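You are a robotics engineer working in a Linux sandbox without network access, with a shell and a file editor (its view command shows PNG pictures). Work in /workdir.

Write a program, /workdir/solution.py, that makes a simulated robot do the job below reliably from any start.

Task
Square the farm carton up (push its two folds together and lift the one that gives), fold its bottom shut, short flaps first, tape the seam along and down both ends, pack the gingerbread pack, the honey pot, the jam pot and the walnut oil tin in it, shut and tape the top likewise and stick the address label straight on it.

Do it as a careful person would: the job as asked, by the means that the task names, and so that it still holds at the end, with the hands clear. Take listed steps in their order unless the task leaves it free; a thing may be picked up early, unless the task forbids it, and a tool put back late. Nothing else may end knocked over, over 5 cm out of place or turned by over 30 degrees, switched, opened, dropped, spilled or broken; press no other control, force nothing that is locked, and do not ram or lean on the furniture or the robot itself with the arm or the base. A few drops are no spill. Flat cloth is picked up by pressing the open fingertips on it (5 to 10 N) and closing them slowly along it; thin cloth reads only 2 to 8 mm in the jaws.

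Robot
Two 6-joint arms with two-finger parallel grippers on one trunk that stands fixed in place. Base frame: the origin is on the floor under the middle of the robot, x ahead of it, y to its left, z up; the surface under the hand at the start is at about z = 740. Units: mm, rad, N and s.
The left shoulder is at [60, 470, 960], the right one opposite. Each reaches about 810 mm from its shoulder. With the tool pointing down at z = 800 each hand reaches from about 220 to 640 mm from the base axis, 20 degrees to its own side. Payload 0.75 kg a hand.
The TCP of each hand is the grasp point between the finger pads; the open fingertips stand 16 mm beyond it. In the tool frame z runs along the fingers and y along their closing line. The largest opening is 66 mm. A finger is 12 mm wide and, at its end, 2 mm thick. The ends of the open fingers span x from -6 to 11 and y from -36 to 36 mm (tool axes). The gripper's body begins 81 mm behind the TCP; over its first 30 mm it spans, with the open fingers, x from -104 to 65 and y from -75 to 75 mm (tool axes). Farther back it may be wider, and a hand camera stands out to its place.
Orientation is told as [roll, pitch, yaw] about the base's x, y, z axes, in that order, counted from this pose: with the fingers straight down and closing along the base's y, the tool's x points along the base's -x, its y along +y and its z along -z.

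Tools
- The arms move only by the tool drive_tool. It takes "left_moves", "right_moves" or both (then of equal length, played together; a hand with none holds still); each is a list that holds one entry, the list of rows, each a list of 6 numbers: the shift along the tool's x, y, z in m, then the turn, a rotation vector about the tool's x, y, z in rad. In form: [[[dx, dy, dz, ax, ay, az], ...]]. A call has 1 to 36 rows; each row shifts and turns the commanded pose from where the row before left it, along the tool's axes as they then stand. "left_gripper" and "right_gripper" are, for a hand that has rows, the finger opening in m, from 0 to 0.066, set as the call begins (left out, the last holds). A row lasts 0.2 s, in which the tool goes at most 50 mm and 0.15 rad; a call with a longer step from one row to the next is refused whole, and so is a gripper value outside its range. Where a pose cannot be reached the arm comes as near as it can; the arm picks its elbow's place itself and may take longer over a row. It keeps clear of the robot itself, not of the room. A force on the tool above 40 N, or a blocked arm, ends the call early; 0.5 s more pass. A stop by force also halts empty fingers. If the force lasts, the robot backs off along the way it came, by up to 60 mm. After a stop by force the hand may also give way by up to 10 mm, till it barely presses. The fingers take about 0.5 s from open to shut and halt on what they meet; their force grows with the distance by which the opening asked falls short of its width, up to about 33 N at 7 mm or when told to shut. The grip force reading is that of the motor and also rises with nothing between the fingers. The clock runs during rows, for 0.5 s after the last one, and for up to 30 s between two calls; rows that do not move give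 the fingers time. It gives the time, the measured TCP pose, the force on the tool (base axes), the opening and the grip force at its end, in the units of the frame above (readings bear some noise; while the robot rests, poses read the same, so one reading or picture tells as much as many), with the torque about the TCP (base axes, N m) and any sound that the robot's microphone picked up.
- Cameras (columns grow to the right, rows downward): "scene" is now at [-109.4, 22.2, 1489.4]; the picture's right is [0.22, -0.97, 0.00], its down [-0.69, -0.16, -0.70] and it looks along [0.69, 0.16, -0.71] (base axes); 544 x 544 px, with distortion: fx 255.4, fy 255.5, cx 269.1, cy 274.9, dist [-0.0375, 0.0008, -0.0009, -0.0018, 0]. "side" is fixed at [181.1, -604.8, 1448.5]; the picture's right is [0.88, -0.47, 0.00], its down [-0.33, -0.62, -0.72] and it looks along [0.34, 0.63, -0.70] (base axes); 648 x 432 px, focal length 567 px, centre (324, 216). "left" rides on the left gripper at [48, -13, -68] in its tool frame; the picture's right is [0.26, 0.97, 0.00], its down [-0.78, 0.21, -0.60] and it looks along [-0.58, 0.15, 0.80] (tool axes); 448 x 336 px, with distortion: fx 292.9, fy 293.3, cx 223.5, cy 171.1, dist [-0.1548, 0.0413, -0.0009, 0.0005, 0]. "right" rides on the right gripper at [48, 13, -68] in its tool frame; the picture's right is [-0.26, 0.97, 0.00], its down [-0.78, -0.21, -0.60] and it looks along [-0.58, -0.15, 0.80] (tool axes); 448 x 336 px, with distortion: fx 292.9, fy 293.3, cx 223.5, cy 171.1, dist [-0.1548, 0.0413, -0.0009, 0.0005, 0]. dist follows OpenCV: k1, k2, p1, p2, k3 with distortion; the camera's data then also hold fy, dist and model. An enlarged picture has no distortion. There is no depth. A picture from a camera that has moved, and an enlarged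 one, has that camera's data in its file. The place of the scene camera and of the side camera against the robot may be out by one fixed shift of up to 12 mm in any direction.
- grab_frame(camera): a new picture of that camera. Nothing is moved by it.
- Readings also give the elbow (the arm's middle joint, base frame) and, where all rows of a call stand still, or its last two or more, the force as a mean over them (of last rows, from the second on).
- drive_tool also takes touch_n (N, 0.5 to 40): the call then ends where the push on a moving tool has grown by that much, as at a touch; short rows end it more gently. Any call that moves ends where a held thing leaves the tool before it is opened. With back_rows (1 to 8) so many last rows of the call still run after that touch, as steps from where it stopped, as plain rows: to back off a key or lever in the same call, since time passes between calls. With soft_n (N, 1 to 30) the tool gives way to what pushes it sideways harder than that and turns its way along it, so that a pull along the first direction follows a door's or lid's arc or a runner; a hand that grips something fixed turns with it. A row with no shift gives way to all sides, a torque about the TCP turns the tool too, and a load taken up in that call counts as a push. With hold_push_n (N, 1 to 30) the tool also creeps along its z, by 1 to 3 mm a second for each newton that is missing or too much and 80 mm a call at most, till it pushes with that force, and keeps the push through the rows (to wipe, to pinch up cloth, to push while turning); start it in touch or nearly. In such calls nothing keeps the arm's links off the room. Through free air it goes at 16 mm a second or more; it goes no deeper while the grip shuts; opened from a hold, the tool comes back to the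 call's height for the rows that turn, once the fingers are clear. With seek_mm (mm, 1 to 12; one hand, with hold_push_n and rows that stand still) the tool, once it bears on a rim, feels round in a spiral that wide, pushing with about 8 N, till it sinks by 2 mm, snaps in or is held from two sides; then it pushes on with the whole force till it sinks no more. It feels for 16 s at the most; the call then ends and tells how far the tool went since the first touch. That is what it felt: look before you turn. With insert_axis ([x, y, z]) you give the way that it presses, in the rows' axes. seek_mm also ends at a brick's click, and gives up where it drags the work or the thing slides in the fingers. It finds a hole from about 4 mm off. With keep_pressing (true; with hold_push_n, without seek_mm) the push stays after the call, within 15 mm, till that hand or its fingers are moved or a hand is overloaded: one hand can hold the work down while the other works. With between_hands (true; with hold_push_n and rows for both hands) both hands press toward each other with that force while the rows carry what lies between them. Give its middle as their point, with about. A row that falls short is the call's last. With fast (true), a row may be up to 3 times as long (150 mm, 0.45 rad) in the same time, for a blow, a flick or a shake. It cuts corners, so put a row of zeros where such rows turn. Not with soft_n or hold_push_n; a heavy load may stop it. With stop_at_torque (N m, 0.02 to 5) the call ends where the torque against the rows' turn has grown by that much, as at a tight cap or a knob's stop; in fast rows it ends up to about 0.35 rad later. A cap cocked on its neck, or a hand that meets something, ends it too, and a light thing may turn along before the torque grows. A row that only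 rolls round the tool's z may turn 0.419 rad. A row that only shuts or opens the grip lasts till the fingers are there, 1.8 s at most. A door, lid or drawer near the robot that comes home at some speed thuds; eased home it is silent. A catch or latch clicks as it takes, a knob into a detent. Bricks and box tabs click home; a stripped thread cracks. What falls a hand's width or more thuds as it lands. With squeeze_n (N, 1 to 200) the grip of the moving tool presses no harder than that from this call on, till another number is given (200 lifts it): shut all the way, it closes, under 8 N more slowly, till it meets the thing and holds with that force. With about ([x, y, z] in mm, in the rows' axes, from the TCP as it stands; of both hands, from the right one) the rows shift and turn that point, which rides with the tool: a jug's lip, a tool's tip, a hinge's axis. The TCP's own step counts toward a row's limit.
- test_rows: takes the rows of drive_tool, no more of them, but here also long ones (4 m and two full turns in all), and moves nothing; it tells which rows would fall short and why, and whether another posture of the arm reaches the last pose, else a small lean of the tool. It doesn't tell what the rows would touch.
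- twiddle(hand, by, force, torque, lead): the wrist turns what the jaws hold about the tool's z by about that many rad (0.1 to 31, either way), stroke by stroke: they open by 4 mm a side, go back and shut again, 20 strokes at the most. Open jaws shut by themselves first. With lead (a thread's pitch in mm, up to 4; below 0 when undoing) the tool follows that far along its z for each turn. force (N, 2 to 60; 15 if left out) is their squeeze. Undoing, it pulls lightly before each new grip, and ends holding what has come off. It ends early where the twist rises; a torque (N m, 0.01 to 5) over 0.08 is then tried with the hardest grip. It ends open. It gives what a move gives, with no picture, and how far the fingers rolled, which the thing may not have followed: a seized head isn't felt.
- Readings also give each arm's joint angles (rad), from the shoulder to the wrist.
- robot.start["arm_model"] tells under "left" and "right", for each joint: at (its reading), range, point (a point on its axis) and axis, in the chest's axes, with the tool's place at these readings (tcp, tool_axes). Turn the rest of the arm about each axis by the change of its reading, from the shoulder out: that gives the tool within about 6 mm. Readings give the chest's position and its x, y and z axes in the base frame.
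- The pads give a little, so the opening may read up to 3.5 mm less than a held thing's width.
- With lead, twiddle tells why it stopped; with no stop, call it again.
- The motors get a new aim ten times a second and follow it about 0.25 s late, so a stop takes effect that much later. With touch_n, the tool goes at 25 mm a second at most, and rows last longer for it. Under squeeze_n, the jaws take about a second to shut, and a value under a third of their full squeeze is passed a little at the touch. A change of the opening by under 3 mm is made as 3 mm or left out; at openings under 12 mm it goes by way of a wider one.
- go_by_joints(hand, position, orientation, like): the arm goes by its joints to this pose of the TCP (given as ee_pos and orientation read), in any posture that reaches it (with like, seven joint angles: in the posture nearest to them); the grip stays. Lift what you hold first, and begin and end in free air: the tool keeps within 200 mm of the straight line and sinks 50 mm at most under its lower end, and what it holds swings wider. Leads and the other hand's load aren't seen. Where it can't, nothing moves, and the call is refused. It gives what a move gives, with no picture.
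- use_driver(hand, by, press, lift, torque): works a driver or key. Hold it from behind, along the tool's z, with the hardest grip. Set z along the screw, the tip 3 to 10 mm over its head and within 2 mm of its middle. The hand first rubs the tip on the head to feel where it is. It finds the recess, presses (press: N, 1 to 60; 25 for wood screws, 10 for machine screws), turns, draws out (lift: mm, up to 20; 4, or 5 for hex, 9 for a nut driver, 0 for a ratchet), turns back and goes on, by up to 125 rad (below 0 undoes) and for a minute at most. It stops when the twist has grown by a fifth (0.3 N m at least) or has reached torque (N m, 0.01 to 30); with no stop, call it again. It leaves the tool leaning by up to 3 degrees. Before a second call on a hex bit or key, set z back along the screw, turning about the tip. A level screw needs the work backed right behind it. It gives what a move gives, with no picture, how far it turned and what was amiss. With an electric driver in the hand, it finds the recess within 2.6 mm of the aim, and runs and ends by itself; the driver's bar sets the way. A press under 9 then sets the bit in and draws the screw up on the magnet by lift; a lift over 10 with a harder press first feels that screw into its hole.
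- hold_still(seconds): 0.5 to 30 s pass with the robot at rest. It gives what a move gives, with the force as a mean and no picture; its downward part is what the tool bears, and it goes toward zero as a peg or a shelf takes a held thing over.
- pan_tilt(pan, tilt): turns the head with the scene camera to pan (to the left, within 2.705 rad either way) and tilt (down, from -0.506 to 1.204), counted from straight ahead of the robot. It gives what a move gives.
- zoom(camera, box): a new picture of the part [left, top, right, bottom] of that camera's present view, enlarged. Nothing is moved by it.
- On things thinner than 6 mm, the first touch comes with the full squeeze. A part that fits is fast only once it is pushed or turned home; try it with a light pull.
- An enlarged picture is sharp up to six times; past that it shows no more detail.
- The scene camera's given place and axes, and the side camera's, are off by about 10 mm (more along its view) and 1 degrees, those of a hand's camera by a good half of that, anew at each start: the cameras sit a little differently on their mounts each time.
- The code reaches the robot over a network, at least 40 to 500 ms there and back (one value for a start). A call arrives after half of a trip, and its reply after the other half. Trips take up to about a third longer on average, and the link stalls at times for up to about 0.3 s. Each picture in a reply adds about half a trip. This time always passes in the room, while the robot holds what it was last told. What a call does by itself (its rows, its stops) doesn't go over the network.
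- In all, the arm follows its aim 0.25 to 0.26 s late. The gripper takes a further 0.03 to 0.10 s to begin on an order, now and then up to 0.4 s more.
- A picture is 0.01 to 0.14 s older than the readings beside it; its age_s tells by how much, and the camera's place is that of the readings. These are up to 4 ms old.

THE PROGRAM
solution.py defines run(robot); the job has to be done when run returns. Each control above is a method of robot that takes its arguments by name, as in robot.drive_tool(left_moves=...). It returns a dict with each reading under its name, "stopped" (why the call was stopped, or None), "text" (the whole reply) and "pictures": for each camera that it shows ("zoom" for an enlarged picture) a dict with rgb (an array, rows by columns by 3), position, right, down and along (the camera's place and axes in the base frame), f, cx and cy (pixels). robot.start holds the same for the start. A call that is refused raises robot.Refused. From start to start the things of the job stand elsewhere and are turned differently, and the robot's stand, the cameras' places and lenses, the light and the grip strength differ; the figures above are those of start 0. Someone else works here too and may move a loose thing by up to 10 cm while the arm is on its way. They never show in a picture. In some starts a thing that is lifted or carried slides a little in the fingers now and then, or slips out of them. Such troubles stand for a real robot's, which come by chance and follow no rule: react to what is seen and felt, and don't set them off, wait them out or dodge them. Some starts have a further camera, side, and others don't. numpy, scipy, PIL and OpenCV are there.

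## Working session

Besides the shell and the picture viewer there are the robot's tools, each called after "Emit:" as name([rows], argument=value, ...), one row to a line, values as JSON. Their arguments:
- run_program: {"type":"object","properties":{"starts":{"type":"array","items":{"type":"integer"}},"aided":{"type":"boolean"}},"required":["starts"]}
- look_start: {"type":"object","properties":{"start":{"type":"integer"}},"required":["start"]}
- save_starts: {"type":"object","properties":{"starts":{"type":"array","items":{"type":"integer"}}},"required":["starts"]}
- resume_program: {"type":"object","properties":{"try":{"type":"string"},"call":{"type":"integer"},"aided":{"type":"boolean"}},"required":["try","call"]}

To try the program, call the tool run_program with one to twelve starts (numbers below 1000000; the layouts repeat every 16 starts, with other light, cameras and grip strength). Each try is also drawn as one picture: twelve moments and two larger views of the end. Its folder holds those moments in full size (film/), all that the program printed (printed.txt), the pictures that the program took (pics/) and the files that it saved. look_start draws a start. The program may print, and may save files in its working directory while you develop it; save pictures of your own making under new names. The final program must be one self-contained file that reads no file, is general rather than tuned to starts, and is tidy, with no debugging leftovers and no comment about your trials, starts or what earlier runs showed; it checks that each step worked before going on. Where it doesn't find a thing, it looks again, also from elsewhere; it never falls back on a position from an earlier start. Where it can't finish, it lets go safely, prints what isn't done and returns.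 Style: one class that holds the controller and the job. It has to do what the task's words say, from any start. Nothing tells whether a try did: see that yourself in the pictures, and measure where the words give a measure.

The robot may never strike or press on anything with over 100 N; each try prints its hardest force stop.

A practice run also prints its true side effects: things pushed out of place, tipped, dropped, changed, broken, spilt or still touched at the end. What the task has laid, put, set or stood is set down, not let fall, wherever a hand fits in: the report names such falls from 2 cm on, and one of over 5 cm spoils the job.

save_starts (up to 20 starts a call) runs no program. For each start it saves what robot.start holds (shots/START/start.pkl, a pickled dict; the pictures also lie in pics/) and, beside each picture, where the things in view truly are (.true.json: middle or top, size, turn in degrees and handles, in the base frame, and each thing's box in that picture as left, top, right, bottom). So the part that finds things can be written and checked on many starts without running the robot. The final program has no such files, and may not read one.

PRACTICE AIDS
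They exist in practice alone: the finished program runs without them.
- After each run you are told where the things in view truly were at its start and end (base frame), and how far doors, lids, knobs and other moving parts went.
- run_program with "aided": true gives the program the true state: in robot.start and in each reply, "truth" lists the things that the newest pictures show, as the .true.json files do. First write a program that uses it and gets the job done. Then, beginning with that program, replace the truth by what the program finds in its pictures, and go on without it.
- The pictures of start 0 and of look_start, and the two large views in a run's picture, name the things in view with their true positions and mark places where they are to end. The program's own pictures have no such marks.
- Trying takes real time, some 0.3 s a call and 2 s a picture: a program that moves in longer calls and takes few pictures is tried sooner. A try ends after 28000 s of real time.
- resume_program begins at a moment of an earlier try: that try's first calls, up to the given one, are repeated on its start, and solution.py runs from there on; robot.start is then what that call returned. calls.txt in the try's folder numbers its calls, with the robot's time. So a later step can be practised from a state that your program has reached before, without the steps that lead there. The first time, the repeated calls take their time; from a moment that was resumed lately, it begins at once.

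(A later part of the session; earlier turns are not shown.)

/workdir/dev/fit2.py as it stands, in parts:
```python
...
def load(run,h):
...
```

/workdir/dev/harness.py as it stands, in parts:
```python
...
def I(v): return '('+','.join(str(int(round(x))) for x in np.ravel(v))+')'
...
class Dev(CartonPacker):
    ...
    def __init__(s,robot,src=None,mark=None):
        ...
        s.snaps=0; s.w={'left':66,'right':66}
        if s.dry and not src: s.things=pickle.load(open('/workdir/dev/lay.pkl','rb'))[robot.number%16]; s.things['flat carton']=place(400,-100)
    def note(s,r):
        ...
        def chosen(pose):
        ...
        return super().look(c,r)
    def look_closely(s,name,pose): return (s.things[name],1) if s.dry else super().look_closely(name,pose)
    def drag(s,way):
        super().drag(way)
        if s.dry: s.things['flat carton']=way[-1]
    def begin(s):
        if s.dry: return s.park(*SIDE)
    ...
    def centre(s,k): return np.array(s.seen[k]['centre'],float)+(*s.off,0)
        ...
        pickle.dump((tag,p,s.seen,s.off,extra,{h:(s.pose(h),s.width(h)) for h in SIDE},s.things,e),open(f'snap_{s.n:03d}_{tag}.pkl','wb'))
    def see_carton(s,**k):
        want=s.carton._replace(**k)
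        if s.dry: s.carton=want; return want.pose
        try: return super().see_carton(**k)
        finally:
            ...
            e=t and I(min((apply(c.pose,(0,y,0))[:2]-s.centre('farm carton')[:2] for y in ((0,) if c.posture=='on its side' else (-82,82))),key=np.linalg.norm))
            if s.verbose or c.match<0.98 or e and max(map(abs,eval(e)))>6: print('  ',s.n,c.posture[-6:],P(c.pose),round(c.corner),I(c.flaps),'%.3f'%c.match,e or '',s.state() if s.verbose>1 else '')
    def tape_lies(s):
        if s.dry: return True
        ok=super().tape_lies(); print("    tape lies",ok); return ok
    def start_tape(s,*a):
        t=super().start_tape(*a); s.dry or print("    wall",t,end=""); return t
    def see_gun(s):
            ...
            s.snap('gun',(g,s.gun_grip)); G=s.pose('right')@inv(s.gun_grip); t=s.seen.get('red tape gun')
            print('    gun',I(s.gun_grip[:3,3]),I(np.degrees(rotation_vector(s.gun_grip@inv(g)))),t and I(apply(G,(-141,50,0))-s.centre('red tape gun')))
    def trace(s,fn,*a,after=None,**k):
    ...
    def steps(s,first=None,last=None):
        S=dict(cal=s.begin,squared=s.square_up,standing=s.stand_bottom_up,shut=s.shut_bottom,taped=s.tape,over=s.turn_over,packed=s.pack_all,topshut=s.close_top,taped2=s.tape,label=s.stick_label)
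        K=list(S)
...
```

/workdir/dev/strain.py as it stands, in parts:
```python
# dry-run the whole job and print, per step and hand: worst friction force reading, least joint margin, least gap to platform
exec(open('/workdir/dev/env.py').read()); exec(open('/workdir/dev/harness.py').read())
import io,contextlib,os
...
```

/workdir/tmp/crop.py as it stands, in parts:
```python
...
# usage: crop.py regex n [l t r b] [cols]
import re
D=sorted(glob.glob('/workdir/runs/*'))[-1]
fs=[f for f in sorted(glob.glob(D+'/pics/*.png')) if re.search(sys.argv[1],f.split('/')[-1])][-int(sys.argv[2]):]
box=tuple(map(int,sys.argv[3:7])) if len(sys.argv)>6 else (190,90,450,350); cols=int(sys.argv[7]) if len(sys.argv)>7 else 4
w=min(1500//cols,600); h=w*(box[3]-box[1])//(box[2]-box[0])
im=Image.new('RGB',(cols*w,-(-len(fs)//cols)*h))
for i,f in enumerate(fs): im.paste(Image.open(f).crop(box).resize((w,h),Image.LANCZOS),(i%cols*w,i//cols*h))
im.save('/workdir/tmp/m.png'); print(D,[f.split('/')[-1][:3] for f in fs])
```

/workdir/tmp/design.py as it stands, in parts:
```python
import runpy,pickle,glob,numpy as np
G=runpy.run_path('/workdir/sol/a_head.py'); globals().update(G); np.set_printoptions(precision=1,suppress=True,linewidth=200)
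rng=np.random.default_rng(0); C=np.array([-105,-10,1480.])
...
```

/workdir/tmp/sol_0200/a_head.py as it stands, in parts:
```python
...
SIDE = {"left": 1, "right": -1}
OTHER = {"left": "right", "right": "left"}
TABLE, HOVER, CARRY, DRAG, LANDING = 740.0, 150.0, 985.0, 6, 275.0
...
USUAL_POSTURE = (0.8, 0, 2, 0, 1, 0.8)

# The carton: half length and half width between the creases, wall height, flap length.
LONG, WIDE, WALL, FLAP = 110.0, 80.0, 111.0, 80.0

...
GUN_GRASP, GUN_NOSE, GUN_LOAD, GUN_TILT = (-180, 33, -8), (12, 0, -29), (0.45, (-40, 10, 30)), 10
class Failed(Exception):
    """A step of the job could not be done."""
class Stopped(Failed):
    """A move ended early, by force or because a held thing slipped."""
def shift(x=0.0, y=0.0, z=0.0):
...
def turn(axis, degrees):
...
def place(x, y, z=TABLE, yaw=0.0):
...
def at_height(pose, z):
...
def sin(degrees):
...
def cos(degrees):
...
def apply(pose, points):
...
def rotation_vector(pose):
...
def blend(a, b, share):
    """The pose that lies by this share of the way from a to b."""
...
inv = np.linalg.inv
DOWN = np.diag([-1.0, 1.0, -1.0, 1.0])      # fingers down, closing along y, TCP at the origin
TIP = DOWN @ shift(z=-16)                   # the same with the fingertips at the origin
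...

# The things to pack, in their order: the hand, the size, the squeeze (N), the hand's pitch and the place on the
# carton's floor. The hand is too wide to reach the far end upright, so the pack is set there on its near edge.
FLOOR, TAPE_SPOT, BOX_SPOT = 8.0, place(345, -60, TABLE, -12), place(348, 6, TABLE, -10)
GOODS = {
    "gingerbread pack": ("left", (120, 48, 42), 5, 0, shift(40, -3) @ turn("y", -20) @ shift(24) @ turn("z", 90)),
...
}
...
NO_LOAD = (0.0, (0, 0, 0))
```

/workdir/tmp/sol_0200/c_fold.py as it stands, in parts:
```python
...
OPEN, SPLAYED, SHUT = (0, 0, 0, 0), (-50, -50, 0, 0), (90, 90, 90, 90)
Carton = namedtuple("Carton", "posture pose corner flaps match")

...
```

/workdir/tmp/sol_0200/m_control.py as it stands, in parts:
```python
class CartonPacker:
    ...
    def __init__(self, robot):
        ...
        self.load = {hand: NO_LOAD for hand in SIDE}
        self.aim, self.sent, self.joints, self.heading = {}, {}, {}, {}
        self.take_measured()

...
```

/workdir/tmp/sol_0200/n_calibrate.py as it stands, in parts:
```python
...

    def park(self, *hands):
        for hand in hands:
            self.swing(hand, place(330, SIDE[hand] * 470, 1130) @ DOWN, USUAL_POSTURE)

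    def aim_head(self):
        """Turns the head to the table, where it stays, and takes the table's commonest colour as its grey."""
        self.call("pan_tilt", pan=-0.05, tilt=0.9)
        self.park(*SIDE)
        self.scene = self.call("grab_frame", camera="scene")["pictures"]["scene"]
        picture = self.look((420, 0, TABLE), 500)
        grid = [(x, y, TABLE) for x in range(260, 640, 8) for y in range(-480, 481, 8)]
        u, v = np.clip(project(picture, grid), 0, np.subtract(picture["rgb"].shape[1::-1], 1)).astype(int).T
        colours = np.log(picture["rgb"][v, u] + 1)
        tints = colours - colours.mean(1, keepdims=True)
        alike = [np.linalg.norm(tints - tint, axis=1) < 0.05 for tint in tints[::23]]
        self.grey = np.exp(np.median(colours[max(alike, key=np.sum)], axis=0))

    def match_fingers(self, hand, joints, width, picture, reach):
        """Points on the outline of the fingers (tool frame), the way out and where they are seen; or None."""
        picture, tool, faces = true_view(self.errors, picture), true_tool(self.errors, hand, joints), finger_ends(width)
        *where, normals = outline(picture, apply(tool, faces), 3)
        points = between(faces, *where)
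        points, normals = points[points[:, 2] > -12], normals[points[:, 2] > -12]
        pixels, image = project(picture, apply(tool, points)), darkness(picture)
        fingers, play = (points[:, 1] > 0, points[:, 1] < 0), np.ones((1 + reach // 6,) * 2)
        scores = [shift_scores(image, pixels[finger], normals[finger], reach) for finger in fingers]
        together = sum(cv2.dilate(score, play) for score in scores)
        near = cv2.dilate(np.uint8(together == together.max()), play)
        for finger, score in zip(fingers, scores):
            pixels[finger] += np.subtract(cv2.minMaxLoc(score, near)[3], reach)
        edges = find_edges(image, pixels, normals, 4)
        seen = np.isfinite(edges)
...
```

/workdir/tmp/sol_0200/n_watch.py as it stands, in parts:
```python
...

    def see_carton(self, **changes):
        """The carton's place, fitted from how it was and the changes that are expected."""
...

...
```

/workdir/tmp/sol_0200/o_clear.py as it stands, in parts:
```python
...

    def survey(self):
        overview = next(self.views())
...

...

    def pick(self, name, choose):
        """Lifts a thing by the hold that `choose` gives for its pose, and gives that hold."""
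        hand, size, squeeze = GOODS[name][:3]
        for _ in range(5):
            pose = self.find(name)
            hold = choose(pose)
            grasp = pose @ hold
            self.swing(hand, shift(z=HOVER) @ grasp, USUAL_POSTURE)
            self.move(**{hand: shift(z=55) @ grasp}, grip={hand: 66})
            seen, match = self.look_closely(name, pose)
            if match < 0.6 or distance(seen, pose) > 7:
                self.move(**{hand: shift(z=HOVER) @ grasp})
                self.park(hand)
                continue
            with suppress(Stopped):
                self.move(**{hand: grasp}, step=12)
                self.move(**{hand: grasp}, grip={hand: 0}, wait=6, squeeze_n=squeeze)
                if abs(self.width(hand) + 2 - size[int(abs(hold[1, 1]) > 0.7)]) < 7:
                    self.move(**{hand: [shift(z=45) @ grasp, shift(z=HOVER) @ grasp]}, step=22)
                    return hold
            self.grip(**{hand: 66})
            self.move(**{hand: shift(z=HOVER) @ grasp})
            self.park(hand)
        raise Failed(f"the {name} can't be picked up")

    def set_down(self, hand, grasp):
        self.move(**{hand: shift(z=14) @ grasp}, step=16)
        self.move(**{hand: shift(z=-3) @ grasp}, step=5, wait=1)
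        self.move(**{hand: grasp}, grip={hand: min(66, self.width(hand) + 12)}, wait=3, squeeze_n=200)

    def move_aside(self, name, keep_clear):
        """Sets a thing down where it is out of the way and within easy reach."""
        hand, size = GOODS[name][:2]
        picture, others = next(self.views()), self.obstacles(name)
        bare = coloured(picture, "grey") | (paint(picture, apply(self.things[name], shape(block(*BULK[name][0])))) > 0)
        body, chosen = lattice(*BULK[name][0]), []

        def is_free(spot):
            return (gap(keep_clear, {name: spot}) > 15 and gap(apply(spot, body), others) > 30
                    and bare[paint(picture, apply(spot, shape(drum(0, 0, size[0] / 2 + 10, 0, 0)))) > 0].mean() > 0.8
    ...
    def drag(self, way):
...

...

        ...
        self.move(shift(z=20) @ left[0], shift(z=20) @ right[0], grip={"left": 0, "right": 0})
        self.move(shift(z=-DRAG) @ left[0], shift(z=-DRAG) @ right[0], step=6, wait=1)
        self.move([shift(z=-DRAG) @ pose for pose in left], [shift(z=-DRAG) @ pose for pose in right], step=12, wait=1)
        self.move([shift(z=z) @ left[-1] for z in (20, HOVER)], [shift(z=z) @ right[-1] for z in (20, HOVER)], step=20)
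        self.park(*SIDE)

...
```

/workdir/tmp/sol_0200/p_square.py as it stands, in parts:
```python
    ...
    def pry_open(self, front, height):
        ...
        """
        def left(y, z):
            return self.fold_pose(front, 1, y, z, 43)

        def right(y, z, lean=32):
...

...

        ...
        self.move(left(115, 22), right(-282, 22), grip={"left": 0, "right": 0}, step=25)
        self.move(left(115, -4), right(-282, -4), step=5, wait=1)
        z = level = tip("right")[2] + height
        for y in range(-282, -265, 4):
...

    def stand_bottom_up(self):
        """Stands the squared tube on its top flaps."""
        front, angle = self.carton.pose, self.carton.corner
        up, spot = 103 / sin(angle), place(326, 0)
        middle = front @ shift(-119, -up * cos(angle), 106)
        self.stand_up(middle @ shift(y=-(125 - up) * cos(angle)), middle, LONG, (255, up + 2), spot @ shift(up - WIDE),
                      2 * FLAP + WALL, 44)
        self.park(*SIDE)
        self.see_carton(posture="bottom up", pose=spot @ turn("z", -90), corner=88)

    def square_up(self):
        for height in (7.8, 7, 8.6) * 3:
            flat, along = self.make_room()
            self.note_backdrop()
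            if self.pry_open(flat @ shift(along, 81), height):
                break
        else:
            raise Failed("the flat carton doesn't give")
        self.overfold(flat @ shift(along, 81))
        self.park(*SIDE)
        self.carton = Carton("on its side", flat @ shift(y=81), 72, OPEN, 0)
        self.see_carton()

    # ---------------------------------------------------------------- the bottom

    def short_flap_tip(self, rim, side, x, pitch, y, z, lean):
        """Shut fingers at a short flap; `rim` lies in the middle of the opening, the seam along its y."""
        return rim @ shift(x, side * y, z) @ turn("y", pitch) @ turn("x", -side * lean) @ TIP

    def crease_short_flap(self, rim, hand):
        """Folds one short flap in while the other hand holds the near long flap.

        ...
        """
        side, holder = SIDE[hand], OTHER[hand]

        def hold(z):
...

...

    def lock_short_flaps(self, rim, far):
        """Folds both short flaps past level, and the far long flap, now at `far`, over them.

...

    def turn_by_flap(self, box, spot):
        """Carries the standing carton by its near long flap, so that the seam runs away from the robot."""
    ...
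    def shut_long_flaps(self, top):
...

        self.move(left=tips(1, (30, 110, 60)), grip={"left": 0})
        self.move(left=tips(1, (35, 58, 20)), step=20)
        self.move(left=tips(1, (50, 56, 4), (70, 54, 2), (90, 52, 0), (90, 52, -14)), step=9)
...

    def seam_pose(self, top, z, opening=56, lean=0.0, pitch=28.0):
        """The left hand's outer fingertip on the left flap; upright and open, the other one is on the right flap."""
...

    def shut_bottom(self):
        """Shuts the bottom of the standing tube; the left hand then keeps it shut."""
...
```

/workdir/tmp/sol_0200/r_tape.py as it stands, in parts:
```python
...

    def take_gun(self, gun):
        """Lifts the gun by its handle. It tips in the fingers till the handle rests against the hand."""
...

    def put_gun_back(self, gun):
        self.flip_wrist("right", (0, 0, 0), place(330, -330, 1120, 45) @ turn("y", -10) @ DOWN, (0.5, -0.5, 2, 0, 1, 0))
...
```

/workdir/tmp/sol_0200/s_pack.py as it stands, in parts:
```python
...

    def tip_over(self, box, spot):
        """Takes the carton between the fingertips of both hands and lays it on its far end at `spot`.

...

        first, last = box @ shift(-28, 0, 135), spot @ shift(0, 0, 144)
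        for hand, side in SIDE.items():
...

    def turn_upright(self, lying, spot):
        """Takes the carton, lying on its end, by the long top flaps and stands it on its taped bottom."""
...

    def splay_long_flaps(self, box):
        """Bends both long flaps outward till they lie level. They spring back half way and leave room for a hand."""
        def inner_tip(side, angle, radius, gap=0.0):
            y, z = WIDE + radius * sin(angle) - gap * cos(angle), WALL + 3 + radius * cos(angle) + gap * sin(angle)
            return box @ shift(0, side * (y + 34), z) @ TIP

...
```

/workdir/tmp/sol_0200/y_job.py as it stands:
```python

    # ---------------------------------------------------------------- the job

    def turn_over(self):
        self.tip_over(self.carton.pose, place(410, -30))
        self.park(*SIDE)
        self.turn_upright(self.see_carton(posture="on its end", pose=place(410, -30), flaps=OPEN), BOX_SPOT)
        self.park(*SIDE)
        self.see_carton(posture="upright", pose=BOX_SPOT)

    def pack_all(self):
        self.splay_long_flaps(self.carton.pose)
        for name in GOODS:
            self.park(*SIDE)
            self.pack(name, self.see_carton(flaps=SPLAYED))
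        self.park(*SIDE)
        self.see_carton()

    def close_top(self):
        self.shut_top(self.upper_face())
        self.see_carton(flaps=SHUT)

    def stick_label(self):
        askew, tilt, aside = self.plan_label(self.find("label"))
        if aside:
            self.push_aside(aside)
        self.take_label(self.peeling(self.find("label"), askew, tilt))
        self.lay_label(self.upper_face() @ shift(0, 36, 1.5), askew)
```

```bash
cd /workdir; python3 - <<'E'
import re
def sub(f,a,b,c=1):
    s=open(f).read(); assert s.count(a)>=1,(f,a); open(f,'w').write(s.replace(a,b) if c==0 else s.replace(a,b,c))
def func(f,name,new):
    s=open(f).read(); m=re.search(rf'^    def {name}\(.*?(?=^    def |^    # ---|\Z)',s,re.S|re.M); assert m,(f,name)
    tail='\n' if m.end()<len(s) and new else ''
    open(f,'w').write(s[:m.start()]+(new.strip('\n')+'\n' if new else '')+tail+s[m.end():])
open('tmp/ed.py','w').write('''import re
def sub(f,a,b,c=1):
    f='/workdir/'+f; s=open(f).read(); assert s.count(a)>=1,(f,a); open(f,'w').write(s.replace(a,b) if c==0 else s.replace(a,b,c))
def func(f,name,new):
    f='/workdir/'+f; s=open(f).read(); m=re.search(rf'^    def {name}\\(.*?(?=^    def |^    # ---|\\Z)',s,re.S|re.M); assert m,(f,name)
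    tail='\\n' if m.end()<len(s) and new else ''
    open(f,'w').write(s[:m.start()]+(new.strip('\\n')+'\\n' if new else '')+tail+s[m.end():])
''')

# control
sub('sol/m_control.py','''        self.aim, self.sent, self.joints''','''        self.put_back = {}
        self.carton = self.gun_home = self.gun_grip = self.scene = self.backdrop = None
        self.aim, self.sent, self.joints''')
open('sol/m_control.py','a').write('''
    def park(self, *hands):
        for hand in hands:
            self.swing(hand, place(330, SIDE[hand] * 470, 1130) @ DOWN, USUAL_POSTURE)

    def rise(self, hand, height):
        """Goes straight up, as far as the arm can, to this height."""
        for z in np.arange(height, self.aim[hand][2, 3], -25):
            with suppress(Failed):
                return self.move(**{hand: at_height(self.aim[hand], z)}, step=16)

    def back_off(self):
        """Puts back what the hands hold, lets go of the carton, and takes the hands up and away."""
        self.take_measured()
        while self.put_back:
            hand, put_back = self.put_back.popitem()
            if self.width(hand) > 10:
                with suppress(Failed):
                    put_back()
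            self.load[hand] = NO_LOAD
        for hand in SIDE:
            with suppress(Failed):
                self.grip(**{hand: min(66, self.width(hand) + 12)}, squeeze_n=200)
        for hand in SIDE:
            with suppress(Failed):
                self.move(**{hand: self.aim[hand] @ shift(z=-20)}, step=8)
            self.rise(hand, self.aim[hand][2, 3] + 50)
        for hand in SIDE:
            self.rise(hand, 1070)
        self.park(*sorted(SIDE, key=lambda hand: -self.aim[hand][2, 3]))
''')
func('sol/n_calibrate.py','park','')

func('sol/n_watch.py','see_carton','''
    def see_carton(self, *others, **changes):
        """The carton's place, fitted from how it was and the changes that are expected, or from other guesses."""
        guesses = [self.carton._replace(**changes), *others]
        for radius, reach in ((250, 0), (400, 80)):
            picture = self.look(carton_parts(guesses[0]).mean((0, 1)), radius)
            evidence = self.evidence(picture, "card", "shaded card", "tape")
            fits = [fit_carton(picture, evidence, guess._replace(pose=shift(x, y) @ guess.pose))
                    for guess in guesses for x in {-reach, 0, reach} for y in {-reach, 0, reach}]
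            best = max(fits, key=lambda fit: fit.match)
            if best.match > 0.96:
                self.carton = best
                return best.pose
        raise Failed(f"the carton isn't seen {guesses[0].posture}")

    def change_carton(self, action, **outcome):
        """Does something to the carton, and again as long as it is seen unchanged."""
        for _ in range(3):
            wanted = self.carton._replace(**outcome)
            try:
                action()
            except Stopped:
                self.back_off()
            self.park(*SIDE)
            self.see_carton(self.carton, **outcome)
            if self.carton.posture == wanted.posture and np.allclose(self.carton.flaps, wanted.flaps, atol=17):
                return
        raise Failed("the carton stays as it was")
''')

# goods
sub('sol/o_clear.py','''    def survey(self):''','''    def lies_still(self, name):
        """Whether a thing is still where it was seen, now that a hand has come close to it."""
        pose, match = self.look_closely(name, self.things[name])
        return match > 0.6 and distance(pose, self.things[name]) < (7 if name in GOODS else 12)

    def survey(self):''')
func('sol/o_clear.py','pick','''
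    def pick(self, name, choose):
        """Lifts a thing by the hold that `choose` gives for its pose, and gives that hold."""
        hand, size, squeeze = GOODS[name][:3]
        for _ in range(5):
            pose = self.find(name)
            hold = choose(pose)
            grasp = pose @ hold
            with suppress(Stopped):
                self.swing(hand, shift(z=HOVER) @ grasp, USUAL_POSTURE)
                self.move(**{hand: shift(z=55) @ grasp}, grip={hand: 66})
                if self.lies_still(name):
                    self.move(**{hand: grasp}, step=12)
                    self.move(**{hand: grasp}, grip={hand: 0}, wait=6, squeeze_n=squeeze)
                    if abs(self.width(hand) + 2 - size[int(abs(hold[1, 1]) > 0.7)]) < 7:
                        self.move(**{hand: [shift(z=45) @ grasp, shift(z=HOVER) @ grasp]}, step=22)
                        self.put_back[hand] = lambda: self.bring_back(hand, grasp)
                        return hold
            self.grip(**{hand: 66})
            self.rise(hand, grasp[2, 3] + HOVER)
            self.park(hand)
        raise Failed(f"the {name} can't be picked up")
''')
func('sol/o_clear.py','set_down','''
    def set_down(self, hand, grasp):
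        self.move(**{hand: shift(z=14) @ grasp}, step=16)
        self.move(**{hand: shift(z=-3) @ grasp}, step=5, wait=1)
        if self.pose(hand)[2, 3] > grasp[2, 3] + 12:
            raise Stopped("something is in the way")
        self.put_back.pop(hand, None)
        self.move(**{hand: grasp}, grip={hand: min(66, self.width(hand) + 12)}, wait=3, squeeze_n=200)

    def bring_back(self, hand, grasp):
        self.rise(hand, CARRY)
        self.move(**{hand: at_height(grasp, CARRY)})
        self.set_down(hand, grasp)
''')
sub('sol/o_clear.py','''        with suppress(Stopped):
            self.move(**{hand: shift(z=HOVER) @ grasp})
            self.set_down(hand, grasp)
            self.move(**{hand: [grasp @ shift(z=-26), shift(z=HOVER) @ grasp]}, step=22)
            self.things[name] = chosen[-1]
''','''        try:
            self.move(**{hand: shift(z=HOVER) @ grasp})
            self.set_down(hand, grasp)
            self.things[name] = chosen[-1]
            self.move(**{hand: [grasp @ shift(z=-26), shift(z=HOVER) @ grasp]}, step=22)
        except Stopped:
            self.back_off()
''')
sub('sol/o_clear.py','''        self.move(shift(z=-DRAG) @ left[0], shift(z=-DRAG) @ right[0], step=6, wait=1)
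        self.move([shift(z=-DRAG) @ pose for pose in left], [shift(z=-DRAG) @ pose for pose in right], step=12, wait=1)
        self.move([shift(z=z) @ left[-1] for z in (20, HOVER)], [shift(z=z) @ right[-1] for z in (20, HOVER)], step=20)
''','''        if self.lies_still("flat carton"):
            self.move(shift(z=-DRAG) @ left[0], shift(z=-DRAG) @ right[0], step=6, wait=1)
            self.move(*([shift(z=-DRAG) @ pose for pose in path] for path in (left, right)), step=12, wait=1)
            self.things["flat carton"] = way[-1]
        self.move(*(shift(z=HOVER) @ self.aim[hand] for hand in SIDE), step=20)
''')

# squaring
sub('sol/p_square.py','''        self.move(left(115, -4), right(-282, -4), step=5, wait=1)
''','''        if not self.lies_still("flat carton"):
            raise Stopped("the flat carton has been moved")
        self.move(left(115, -4), right(-282, -4), step=5, wait=1)
''')
func('sol/p_square.py','stand_bottom_up','''
    def stand_bottom_up(self):
        """Stands the squared tube on its top flaps."""
        front, angle = self.carton.pose, self.carton.corner
        up = 103 / sin(angle)
        middle = front @ shift(-119, -up * cos(angle), 106)
        self.stand_up(middle @ shift(y=-(125 - up) * cos(angle)), middle, LONG, (255, up + 2),
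                      shift(up - WIDE) @ at_height(FOLD_SPOT @ turn("z", 90), TABLE), 2 * FLAP + WALL, 44)
''')
sub('sol/p_square.py','shift(up - WIDE) @ at_height(FOLD_SPOT @ turn("z", 90), TABLE), 2 * FLAP','FOLD_SPOT @ turn("z", 90) @ shift(up - WIDE), 2 * FLAP')
func('sol/p_square.py','square_up','''
    def square_up(self):
        for height in (7.8, 7, 8.6) * 4:
            try:
                flat, along = self.make_room()
                self.note_backdrop()
                if not self.pry_open(flat @ shift(along, 81), height):
                    continue
                self.overfold(flat @ shift(along, 81))
            except Stopped:
                self.back_off()
            self.park(*SIDE)
            if self.look_closely("flat carton", self.things["flat carton"])[1] < 0.9:
                self.carton = Carton("on its side", self.things["flat carton"] @ shift(y=81), 72, OPEN, 0)
                return self.see_carton()
        raise Failed("the flat carton doesn't give")
''')
sub('sol/p_square.py','''    def crease_short_flap(self, rim, hand):''','''    def come_to_rim(self):
        """Brings both hands over the standing tube, and gives the middle of its opening."""
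        for hand, side in SIDE.items():
            self.swing(hand, place(300, side * 200, 1100) @ DOWN, USUAL_POSTURE)
        return self.carton.pose @ turn("z", 90) @ shift(z=188)

    def crease_short_flap(self, hand):''')
sub('sol/p_square.py','''        side, holder = SIDE[hand], OTHER[hand]
''','''        side, holder, rim = SIDE[hand], OTHER[hand], self.come_to_rim()
''')
sub('sol/p_square.py','''    def lock_short_flaps(self, rim, far):
        """Folds both short flaps past level, and the far long flap, now at `far`, over them.''','''    def lock_short_flaps(self):
        """Folds both short flaps past level, and the far long flap over them.''')
sub('sol/p_square.py','''        """
        def left(y, z):
            return self.short_flap_tip(rim, 1, 10''','''        """
        rim, far = self.come_to_rim(), self.carton.flaps[0]

        def left(y, z):
            return self.short_flap_tip(rim, 1, 10''')
func('sol/p_square.py','turn_by_flap','''
    def turn_by_flap(self):
        """Carries the standing carton by its near long flap, so that the seam runs away from the robot."""
        def hold(pose, z):
            return pose @ shift(20, -WIDE - 2, z) @ turn("y", 16) @ DOWN

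        for _ in range(3):
            way = [blend(self.carton.pose, TAPE_SPOT, k / 10) for k in range(11)]
            with suppress(Stopped):
                self.swing("right", hold(way[0], 320), USUAL_POSTURE)
                self.move(right=hold(way[0], 243), grip={"right": 50}, step=15)
                self.grip(right=0)
                self.move(right=[hold(pose, 258) for pose in way] + [hold(TAPE_SPOT, 243)], step=14)
                return self.see_carton(pose=TAPE_SPOT)
            self.back_off()
            self.see_carton(*(self.carton._replace(pose=pose) for pose in way[3::3]))
        raise Failed("the carton can't be turned")
''')
sub('sol/p_square.py','''        self.move(left=tips(1, (30, 110, 60)), grip={"left": 0})
        self.move(left=tips(1, (35, 58, 20)), step=20)''','''        self.move(left=[at_height(tips(1, (30, 110, 60))[0], 1090), *tips(1, (30, 110, 60))], grip={"left": 0})
        self.move(left=tips(1, (35, 58, 20)), step=20)''')
sub('sol/p_square.py','''    def seam_pose(''','''    def shut_long_flaps_again(self, top):
        """Shuts both long flaps at once, from where they have sprung back to."""
        def tips(side, *path):
            return [self.flap_pose(top, side, -60 - 20 * side, *at, pitch=12 - 8 * side) for at in path]

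        for hand, side in SIDE.items():
            self.swing(hand, tips(side, (0, 130, 60))[0], USUAL_POSTURE)
        self.both(lambda s: tips(s, (0, 58, 25)), grip={"left": 0, "right": 0}, step=20)
        self.both(lambda s: tips(s, (20, 58, 8), (40, 58, 6), (55, 55, 4), (70, 50, 2), (90, 48 + 4 * s, -9)), step=9)
        self.hold_seam(top)

    def seam_pose(''')
func('sol/p_square.py','shut_bottom','''
    def fold_bottom(self):
        """Stands the tube bottom up, with its short flaps folded in and kept down by one long flap."""
        self.change_carton(self.stand_bottom_up, posture="bottom up", pose=FOLD_SPOT, corner=88)
        self.change_carton(lambda: self.crease_short_flap("right"), flaps=(0, 0, 60, 0))
        self.change_carton(lambda: self.crease_short_flap("left"), flaps=(0, 0, 57, 57))
        self.change_carton(self.lock_short_flaps, flaps=(39, 0, 85, 85), corner=89)
        self.turn_by_flap()
''')
sub('sol/a_head.py','''FLOOR, TAPE_SPOT, BOX_SPOT = 8.0, place(345, -60, TABLE, -12), place(348, 6, TABLE, -10)
''','')
sub('sol/a_head.py','''
# The things to pack''','''
# Where the carton stands to have its bottom folded, to have it taped, to be turned over, and to be packed.
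FOLD_SPOT, TAPE_SPOT = place(326, 0, TABLE, -90), place(345, -60, TABLE, -12)
TURN_SPOT, BOX_SPOT = place(410, -30), place(348, 6, TABLE, -10)

# The things to pack''')
sub('sol/a_head.py','''# The carton: half length and half width between the creases, wall height, flap length.
LONG, WIDE, WALL, FLAP = 110.0, 80.0, 111.0, 80.0''','''# The carton: half length and half width between the creases, wall height, flap length, height of its floor.
LONG, WIDE, WALL, FLAP, FLOOR = 110.0, 80.0, 111.0, 80.0, 8.0''')

# tape
func('sol/r_tape.py','take_gun','''
    def take_gun(self):
        """Lifts the gun by its handle. Held lightly, it tips in the fingers till the handle rests against the hand."""
        for _ in range(5):
            gun = self.find("tape gun") @ GUN_ROLLER
            if self.gun_home is None or distance(gun, self.gun_home) > 35:
                self.gun_home = gun
            with suppress(Stopped):
                self.swing("right", shift(z=HOVER) @ self.gun_handle(gun), USUAL_POSTURE)
                self.move(right=shift(z=60) @ self.gun_handle(gun), grip={"right": 50})
                if self.lies_still("tape gun"):
                    self.move(right=self.gun_handle(gun), step=12)
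                    self.grip(right=0, wait=6, squeeze_n=10)
                    self.load["right"] = GUN_LOAD
                    self.move(right=[self.gun_handle(gun, raised) for raised in range(0, 41, 5)], step=12, wait=2)
                    self.grip(right=0, squeeze_n=200)
                    self.move(right=shift(z=80) @ self.aim["right"], step=20)
                    if abs(self.width("right") - 22) < 6:
                        self.gun_grip = shift(-10) @ shift(*GUN_GRASP) @ turn("y", -38) @ DOWN
                        self.put_back["right"] = self.put_gun_back
                        return
            self.load["right"] = NO_LOAD
            self.grip(right=50, squeeze_n=200)
            self.rise("right", TABLE + 200)
            self.park("right")
        raise Failed("the tape gun can't be picked up")
''')
func('sol/r_tape.py','put_gun_back','''
    def put_gun_back(self):
        def handle(raised=0.0, z=0.0):
            return shift(z=z) @ self.gun_handle(self.gun_home, raised)

        self.rise("right", self.aim["right"][2, 3] + self.upper_face()[2, 3] + 70
                  - (self.aim["right"] @ inv(self.gun_grip))[2, 3])
        self.flip_wrist("right", (0, 0, 0), place(330, -330, 1120, 45) @ turn("y", -10) @ DOWN, (0.5, -0.5, 2, 0, 1, 0))
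        self.move(right=handle(31, 90))
        self.move(right=handle(31, 20), step=18)
        self.move(right=[handle(raised) for raised in range(31, 0, -5)] + [handle()], step=9, wait=1)
        self.load["right"] = NO_LOAD
        self.put_back.pop("right", None)
        self.things["tape gun"] = self.gun_home @ inv(GUN_ROLLER)
        self.grip(right=50)
        self.move(right=[handle(z=50), handle(z=HOVER)], step=16)
''')
func('sol/r_tape.py','tape','''
    def tape(self, top):
        """Tapes the upper face, which the left hand keeps shut. False if the tape didn't take on the far wall."""
        self.take_gun()
        del self.things["tape gun"]
        rise = 932 - top[2, 3]
        self.roll(top, (160, 40 + 0.6 * rise, 45, 0, -260), (150, 25 + 0.3 * rise, 70, 0, -140), (135, 25, 80, 0, -70),
                  step=25, wait=1)
        self.see_gun()
        self.roll(top, (135, 20, 80), step=16)
        taken = self.start_tape(top)
        self.lay_tape(top)
        self.put_gun_back()
        self.move(left=[shift(z=40) @ self.aim["left"], shift(y=200, z=100) @ self.aim["left"]])
        self.park(*SIDE)
        return taken

    def seal(self, shut):
        """Shuts the upper face by `shut` and tapes it; again, if the tape isn't all there or doesn't hold."""
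        for shutting in (shut, *[self.shut_long_flaps_again] * 3):
            try:
                shutting(self.upper_face())
                self.see_carton(flaps=SHUT)
                taken = self.tape(self.upper_face())
            except Stopped:
                taken = False
                self.back_off()
            self.see_carton(*(self.carton._replace(flaps=flaps) for flaps in SPRUNG), flaps=SHUT)
            if taken and self.carton.flaps == SHUT and self.tape_lies():
                return
        raise Failed("the tape doesn't hold")
''')
sub('sol/c_fold.py','''Carton = namedtuple''','''SPRUNG = ((45, 45, 85, 85), (45, 0, 85, 85), (90, 45, 85, 85), (45, 90, 85, 85))
Carton = namedtuple''')

# pack
sub('sol/s_pack.py','''    def tip_over(self, box, spot):
        """Takes the carton between the fingertips of both hands and lays it on its far end at `spot`.''','''    def tip_over(self):
        """Takes the carton between the fingertips of both hands and lays it on its far end.''')
sub('sol/s_pack.py','first, last = box @ shift(-28, 0, 135), spot @ shift(0, 0, 144)','first, last = self.carton.pose @ shift(-28, 0, 135), TURN_SPOT @ shift(0, 0, 144)')
func('sol/s_pack.py','turn_upright','''
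    def turn_upright(self):
        """Takes the carton, lying on its end, by the long top flaps and stands it on its taped bottom."""
        middle = self.carton.pose @ shift(-113, 0, 114)
        self.stand_up(middle, middle, WIDE + 2, (169, 116), BOX_SPOT, WALL + FLAP)
''')
sub('sol/s_pack.py','def splay_long_flaps(self, box):','def splay_long_flaps(self):')
sub('sol/s_pack.py','return box @ shift(0, side * (y + 34), z) @ TIP','return self.carton.pose @ shift(0, side * (y + 34), z) @ TIP')
func('sol/s_pack.py','pack','''
    def pack(self, name):
        """Brings a thing in over the long flap on its side, sets it down and leaves the same way."""
        def choose(pose):
            holds = self.packing_holds(name, pose, box) or self.packing_holds(name, pose, box, -5)
            if not holds:
                raise Stopped(f"the {name} is awkward to reach")
            return holds[0]

        hand = GOODS[name][0]
        for _ in range(4):
            box = self.carton.pose
            beside, above, grasp = self.way_in(name, box)
            try:
                self.pick(name, choose)
                self.move(**{hand: [at_height(self.aim[hand], CARRY), beside, above]})
                self.move(**{hand: shift(z=105) @ grasp}, step=16)
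                self.set_down(hand, grasp)
                del self.things[name]
                clear = grasp @ shift(z=-26)
                self.move(**{hand: [clear, shift(z=70) @ clear, above, beside]}, step=20)
            except Stopped:
                self.back_off()
            self.park(*SIDE)
            self.see_carton(flaps=SPLAYED)
            if name not in self.things:
                return
            if not self.packing_holds(name, self.find(name), box):
                self.move_aside(name, apply(box, lattice(-130, 130, -160, 160, 30, 30)))
        raise Failed(f"the {name} can't be packed")
''')
open('sol/y_job.py','w').write('''
    # ---------------------------------------------------------------- the job

    def look_round(self):
        self.aim_head()
        self.calibrate()
        self.survey()

    def turn_over(self):
        self.change_carton(self.tip_over, posture="on its end", pose=TURN_SPOT, flaps=OPEN)
        self.change_carton(self.turn_upright, posture="upright", pose=BOX_SPOT, flaps=OPEN)

    def pack_all(self):
        self.change_carton(self.splay_long_flaps, flaps=SPLAYED)
        for name in GOODS:
            self.pack(name)

    def stick_label(self):
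        askew, tilt, aside = self.plan_label(self.find("label"))
        if aside:
            self.push_aside(aside)
        self.take_label(self.peeling(self.find("label"), askew, tilt))
        self.lay_label(self.upper_face() @ shift(0, 36, 1.5), askew)

    def do_job(self):
        steps = [("finding the things", self.look_round),
                 ("squaring the carton up", self.square_up),
                 ("folding the bottom", self.fold_bottom),
                 ("taping the bottom", lambda: self.seal(self.shut_long_flaps)),
                 ("turning the carton over", self.turn_over),
                 ("packing", self.pack_all),
                 ("shutting and taping the top", lambda: self.seal(self.shut_top)),
                 ("sticking the label on", self.stick_label)]
        for done, (_, step) in enumerate(steps):
            try:
                step()
            except Failed as failure:
                with suppress(Failed):
                    self.back_off()
                print(f"Stopped, because {failure}. Not done: {', '.join(name for name, _ in steps[done:])}.")
                return
        print("The carton is packed, taped and labelled.")
''')

# harness
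sub('dev/harness.py','''    def see_carton(s,**k):''','''    def lies_still(s,name):
        if s.dry: return True
        p,m=s.look_closely(name,s.things[name]); d=distance(p,s.things[name]); ok=super().lies_still(name)
        if not ok or m<0.72 or d>(4 if name in GOODS else 7): print('  still',s.n,name,'%.2f %.0f'%(m,d),ok)
        return ok
    def back_off(s):
        print('  back_off',s.n); super().back_off()
    def see_carton(s,*o,**k):''')
sub('dev/harness.py','try: return super().see_carton(**k)','try: return super().see_carton(*o,**k)')
sub('dev/harness.py',"if s.verbose or c.match<0.98 or e and max(map(abs,eval(e)))>6:","if s.verbose or c.match<0.975 or e and max(map(abs,eval(e)))>8 or c.posture!=want.posture or not np.allclose(c.flaps,want.flaps,atol=14):")
sub('dev/harness.py','''S=dict(cal=s.begin,squared=s.square_up,standing=s.stand_bottom_up,shut=s.shut_bottom,taped=s.tape,over=s.turn_over,packed=s.pack_all,topshut=s.close_top,taped2=s.tape,label=s.stick_label)''','''S=dict(cal=s.begin,squared=s.square_up,folded=s.fold_bottom,taped=lambda:s.seal(s.shut_long_flaps),over=s.turn_over,packed=s.pack_all,taped2=lambda:s.seal(s.shut_top),label=s.stick_label)''')
sub('dev/harness.py',"def look_closely(s,name,pose): return (s.things[name],1) if s.dry else","def look_closely(s,name,pose): return (s.things[name],1-0.2*(name=='flat carton')) if s.dry else")
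sub('dev/harness.py',"    def drag(s,way):\n        super().drag(way)\n        if s.dry: s.things['flat carton']=way[-1]\n","""    def take_gun(s):
        s.w['right']=22; super().take_gun()
    def pose(s,h): return s.aim[h] if s.dry and h in s.aim else super().pose(h)
""")
E
dev/b 12 <<'E'
def run(robot):
    d=Dev(robot); d.verbose=0; d.steps()
E
cat dev/strain.py | head -40
```

```text
DRY FAIL Failed("the tape doesn't hold") ['run:d=Dev(robot); d.verbose=0; d.steps()', 'steps:try: S[k]()', '<lambda>:S=dict(cal=s.begin,squared=s.square_up,folded=s.fold_bottom,taped=lamb']
# dry-run the whole job and print, per step and hand: worst friction force reading, least joint margin, least gap to platform
exec(open('/workdir/dev/env.py').read()); exec(open('/workdir/dev/harness.py').read())
import io,contextlib,os
os.chdir('/workdir/tmp')
KP=np.array([43,265,227,10,37,10])
def jac(h,q):
    fr,tool=arm_frames(h,q); ax=np.array([f[:3,i]*(-SIDE[h] if i==2 else 1) for f,i in zip(fr,(2,1,1,2,1,2))])
    return np.vstack([np.cross(ax,tool[:3,3]-fr[:,:3,3]).T/1000,ax.T])
DETAIL=99
HP=hand_points(30)
class S(Dev):
    def plan_rows(s,h,poses):
        st=super().plan_rows(h,poses)
        who=[f.name for f in traceback.extract_stack()[:-1] if f.name not in('move','both','grip','roll','<dictcomp>','flip_wrist','set_down')][-1]
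        r=s.rec.setdefault((s.stage,who),{}).setdefault(h,[0,9,999,None,None])
        for pose,_,q,hd in st:
            own,car=weight_torques(h,q,s.load[h]); tau=KP*(JOINT_FRICTION+FRICTION_BY_TORQUE*np.abs(own+car))*hd
            J=jac(h,q); F=np.linalg.norm(np.linalg.solve(J@J.T+1e-4*np.eye(6),J@(tau-car))[:3])
            m=np.minimum(q-JOINT_LOW,JOINT_HIGH-q)
            if F>r[0]: r[0]=F; r[3]=q
            if F>DETAIL: print('   ',who,h[0],'F%.0f j3=%.2f'%(F,q[2]),I(pose[:3,3]),'z',pose[:3,2].round(2),file=sys.stderr)
            if m.min()<r[1]: r[1]=m.min(); r[4]=m.argmin()+1
            r[2]=min(r[2],gap(apply(pose,HP),{'platform':place(0,0)}))
        return st
    def mark(s,name): s.stage=name
def strain(n=12,first=None,last=None,lim=0):
    class Fake:
        start=pickle.load(open('/workdir/shots/12/start.pkl','rb')); number=n
        def __getattr__(s,name): return lambda **k:{'stopped':None,'text':'','pictures':{'scene':None}}
    d=S(Fake()); d.rec={}; d.stage=''
    try:
        with contextlib.redirect_stdout(io.StringIO()): d.steps(first,last)
    except Failed as e: print('FAIL',e,[f.name for f in traceback.extract_tb(e.__traceback__)][2:])
    for (stage,who),r in d.rec.items():
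        if max(v[0] for v in r.values())>lim or min(v[1] for v in r.values())<0.15 or min(v[2] for v in r.values())<25:
            print(f'{stage:9}{who:18}',*[f"{h[0]} F{v[0]:3.0f} j3={v[3][2]:.2f} m{v[1]:.2f}(j{v[4]}) gap{v[2]:4.0f} |" for h,v in r.items()])
if __name__=='__main__' and len(sys.argv)>1:
    for a in sys.argv[2:]: exec(a)
    strain(int(sys.argv[1]),lim=20)
```

```bash
cd /workdir; python3 - <<'E'
exec(open('tmp/ed.py').read())
sub('sol/p_square.py','''            if self.look_closely("flat carton", self.things["flat carton"])[1] < 0.9:
                self.carton = Carton("on its side", self.things["flat carton"] @ shift(y=81), 72, OPEN, 0)
                return self.see_carton()
''','''            self.carton = Carton("on its side", self.things["flat carton"] @ shift(y=81), 72, OPEN, 0)
            with suppress(Failed):
                self.see_carton()
                if self.carton.corner > 50:
                    return
''')
sub('dev/harness.py',"(s.things[name],1-0.2*(name=='flat carton'))","(s.things[name],1)")
sub('dev/harness.py','''t=super().start_tape(*a); s.dry or print("    wall",t,end=""); return t''','''t=super().start_tape(*a); t or s.dry or print("    wall NOT taken",end=""); return t or s.dry''')
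sub('dev/harness.py','''ok=super().tape_lies(); print("    tape lies",ok); return ok''','''ok=super().tape_lies(); ok or print("    tape NOT all there",s.n); return ok''')
sub('dev/harness.py','''print('    gun',I(s.gun_grip[:3,3]),I(np.degrees(rotation_vector(s.gun_grip@inv(g)))),t and I(apply(G,(-141,50,0))-s.centre('red tape gun')))''','''print(' gun',I(s.gun_grip[:3,3]),I(np.degrees(rotation_vector(s.gun_grip@inv(g)))),end=' ')''')
sub('dev/harness.py',"if s.dry and not src: s.things=","if s.dry and not src: s.backdrop=0; s.things=")
E
dev/b 12 -r; python3 dev/strain.py 12
```

```text
dry ok
         move_aside         r F 35 j3=1.19 m0.50(j2) gap  57 | l F 21 j3=1.95 m0.44(j6) gap  62 |
         drag               l F 27 j3=1.60 m0.51(j2) gap  54 | r F 23 j3=2.46 m0.65(j3) gap  54 |
         pry_open           l F 24 j3=1.84 m0.50(j2) gap 114 | r F 22 j3=2.29 m0.74(j2) gap 114 |
         overfold           r F 22 j3=1.95 m0.43(j5) gap 139 | l F 24 j3=1.86 m0.43(j5) gap 111 |
squared  stand_up           l F 39 j3=1.04 m0.41(j5) gap  16 | r F 39 j3=1.04 m0.41(j5) gap  16 |
squared  crease_short_flap  l F 31 j3=1.26 m0.22(j6) gap 119 | r F 31 j3=1.26 m0.22(j6) gap 119 |
squared  lock_short_flaps   l F 25 j3=1.47 m0.57(j4) gap 112 | r F 38 j3=1.10 m0.56(j5) gap 146 |
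squared  turn_by_flap       r F 31 j3=1.29 m0.36(j6) gap 141 |
folded   shut_long_flaps    l F 24 j3=1.56 m0.43(j5) gap 118 | r F 32 j3=1.24 m0.36(j5) gap 136 |
folded   hold_seam          l F 34 j3=1.22 m0.65(j2) gap 118 | r F 21 j3=1.96 m1.02(j5) gap 157 |
folded   take_gun           r F 23 j3=2.30 m0.80(j3) gap 122 |
folded   tape               r F 37 j3=1.19 m0.82(j3) gap 259 | l F 25 j3=1.62 m0.85(j2) gap 165 |
folded   start_tape         r F 58 j3=0.82 m0.61(j6) gap 317 |
folded   lay_tape           r F 29 j3=1.45 m0.44(j6) gap 148 | l F 33 j3=1.23 m0.66(j2) gap 125 |
folded   put_gun_back       r F 25 j3=1.67 m0.62(j5) gap 122 |
taped    tip_over           l F 33 j3=1.27 m0.38(j2) gap 111 | r F 29 j3=1.42 m0.44(j4) gap  54 |
taped    stand_up           l F 38 j3=1.08 m0.50(j5) gap  23 | r F 41 j3=1.01 m0.47(j5) gap  23 |
over     splay_long_flaps   l F 29 j3=1.39 m0.73(j5) gap 156 | r F 28 j3=1.47 m0.76(j5) gap 113 |
over     pack               l F 55 j3=0.80 m0.28(j2) gap  92 | r F 53 j3=0.82 m0.29(j6) gap  96 |
packed   shut_top           l F 24 j3=1.78 m0.75(j2) gap  20 | r F 44 j3=0.96 m0.31(j6) gap 103 |
packed   hold_seam          l F 26 j3=1.65 m0.73(j2) gap  50 | r F 23 j3=1.85 m0.82(j2) gap 120 |
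packed   take_gun           r F 23 j3=2.30 m0.80(j3) gap 122 |
packed   tape               r F 39 j3=1.17 m0.77(j2) gap 246 | l F 22 j3=1.95 m0.87(j2) gap 112 |
packed   start_tape         r F 66 j3=0.75 m0.48(j2) gap 263 |
packed   lay_tape           r F 31 j3=1.42 m0.39(j6) gap  69 | l F 25 j3=1.68 m0.75(j2) gap  59 |
packed   put_gun_back       r F 25 j3=1.67 m0.62(j5) gap 122 |
taped2   take_label         l F 23 j3=2.26 m0.71(j2) gap 124 |
taped2   lay_label          l F 22 j3=2.06 m0.80(j3) gap  23 | r F 40 j3=1.06 m0.33(j6) gap 100 |
```

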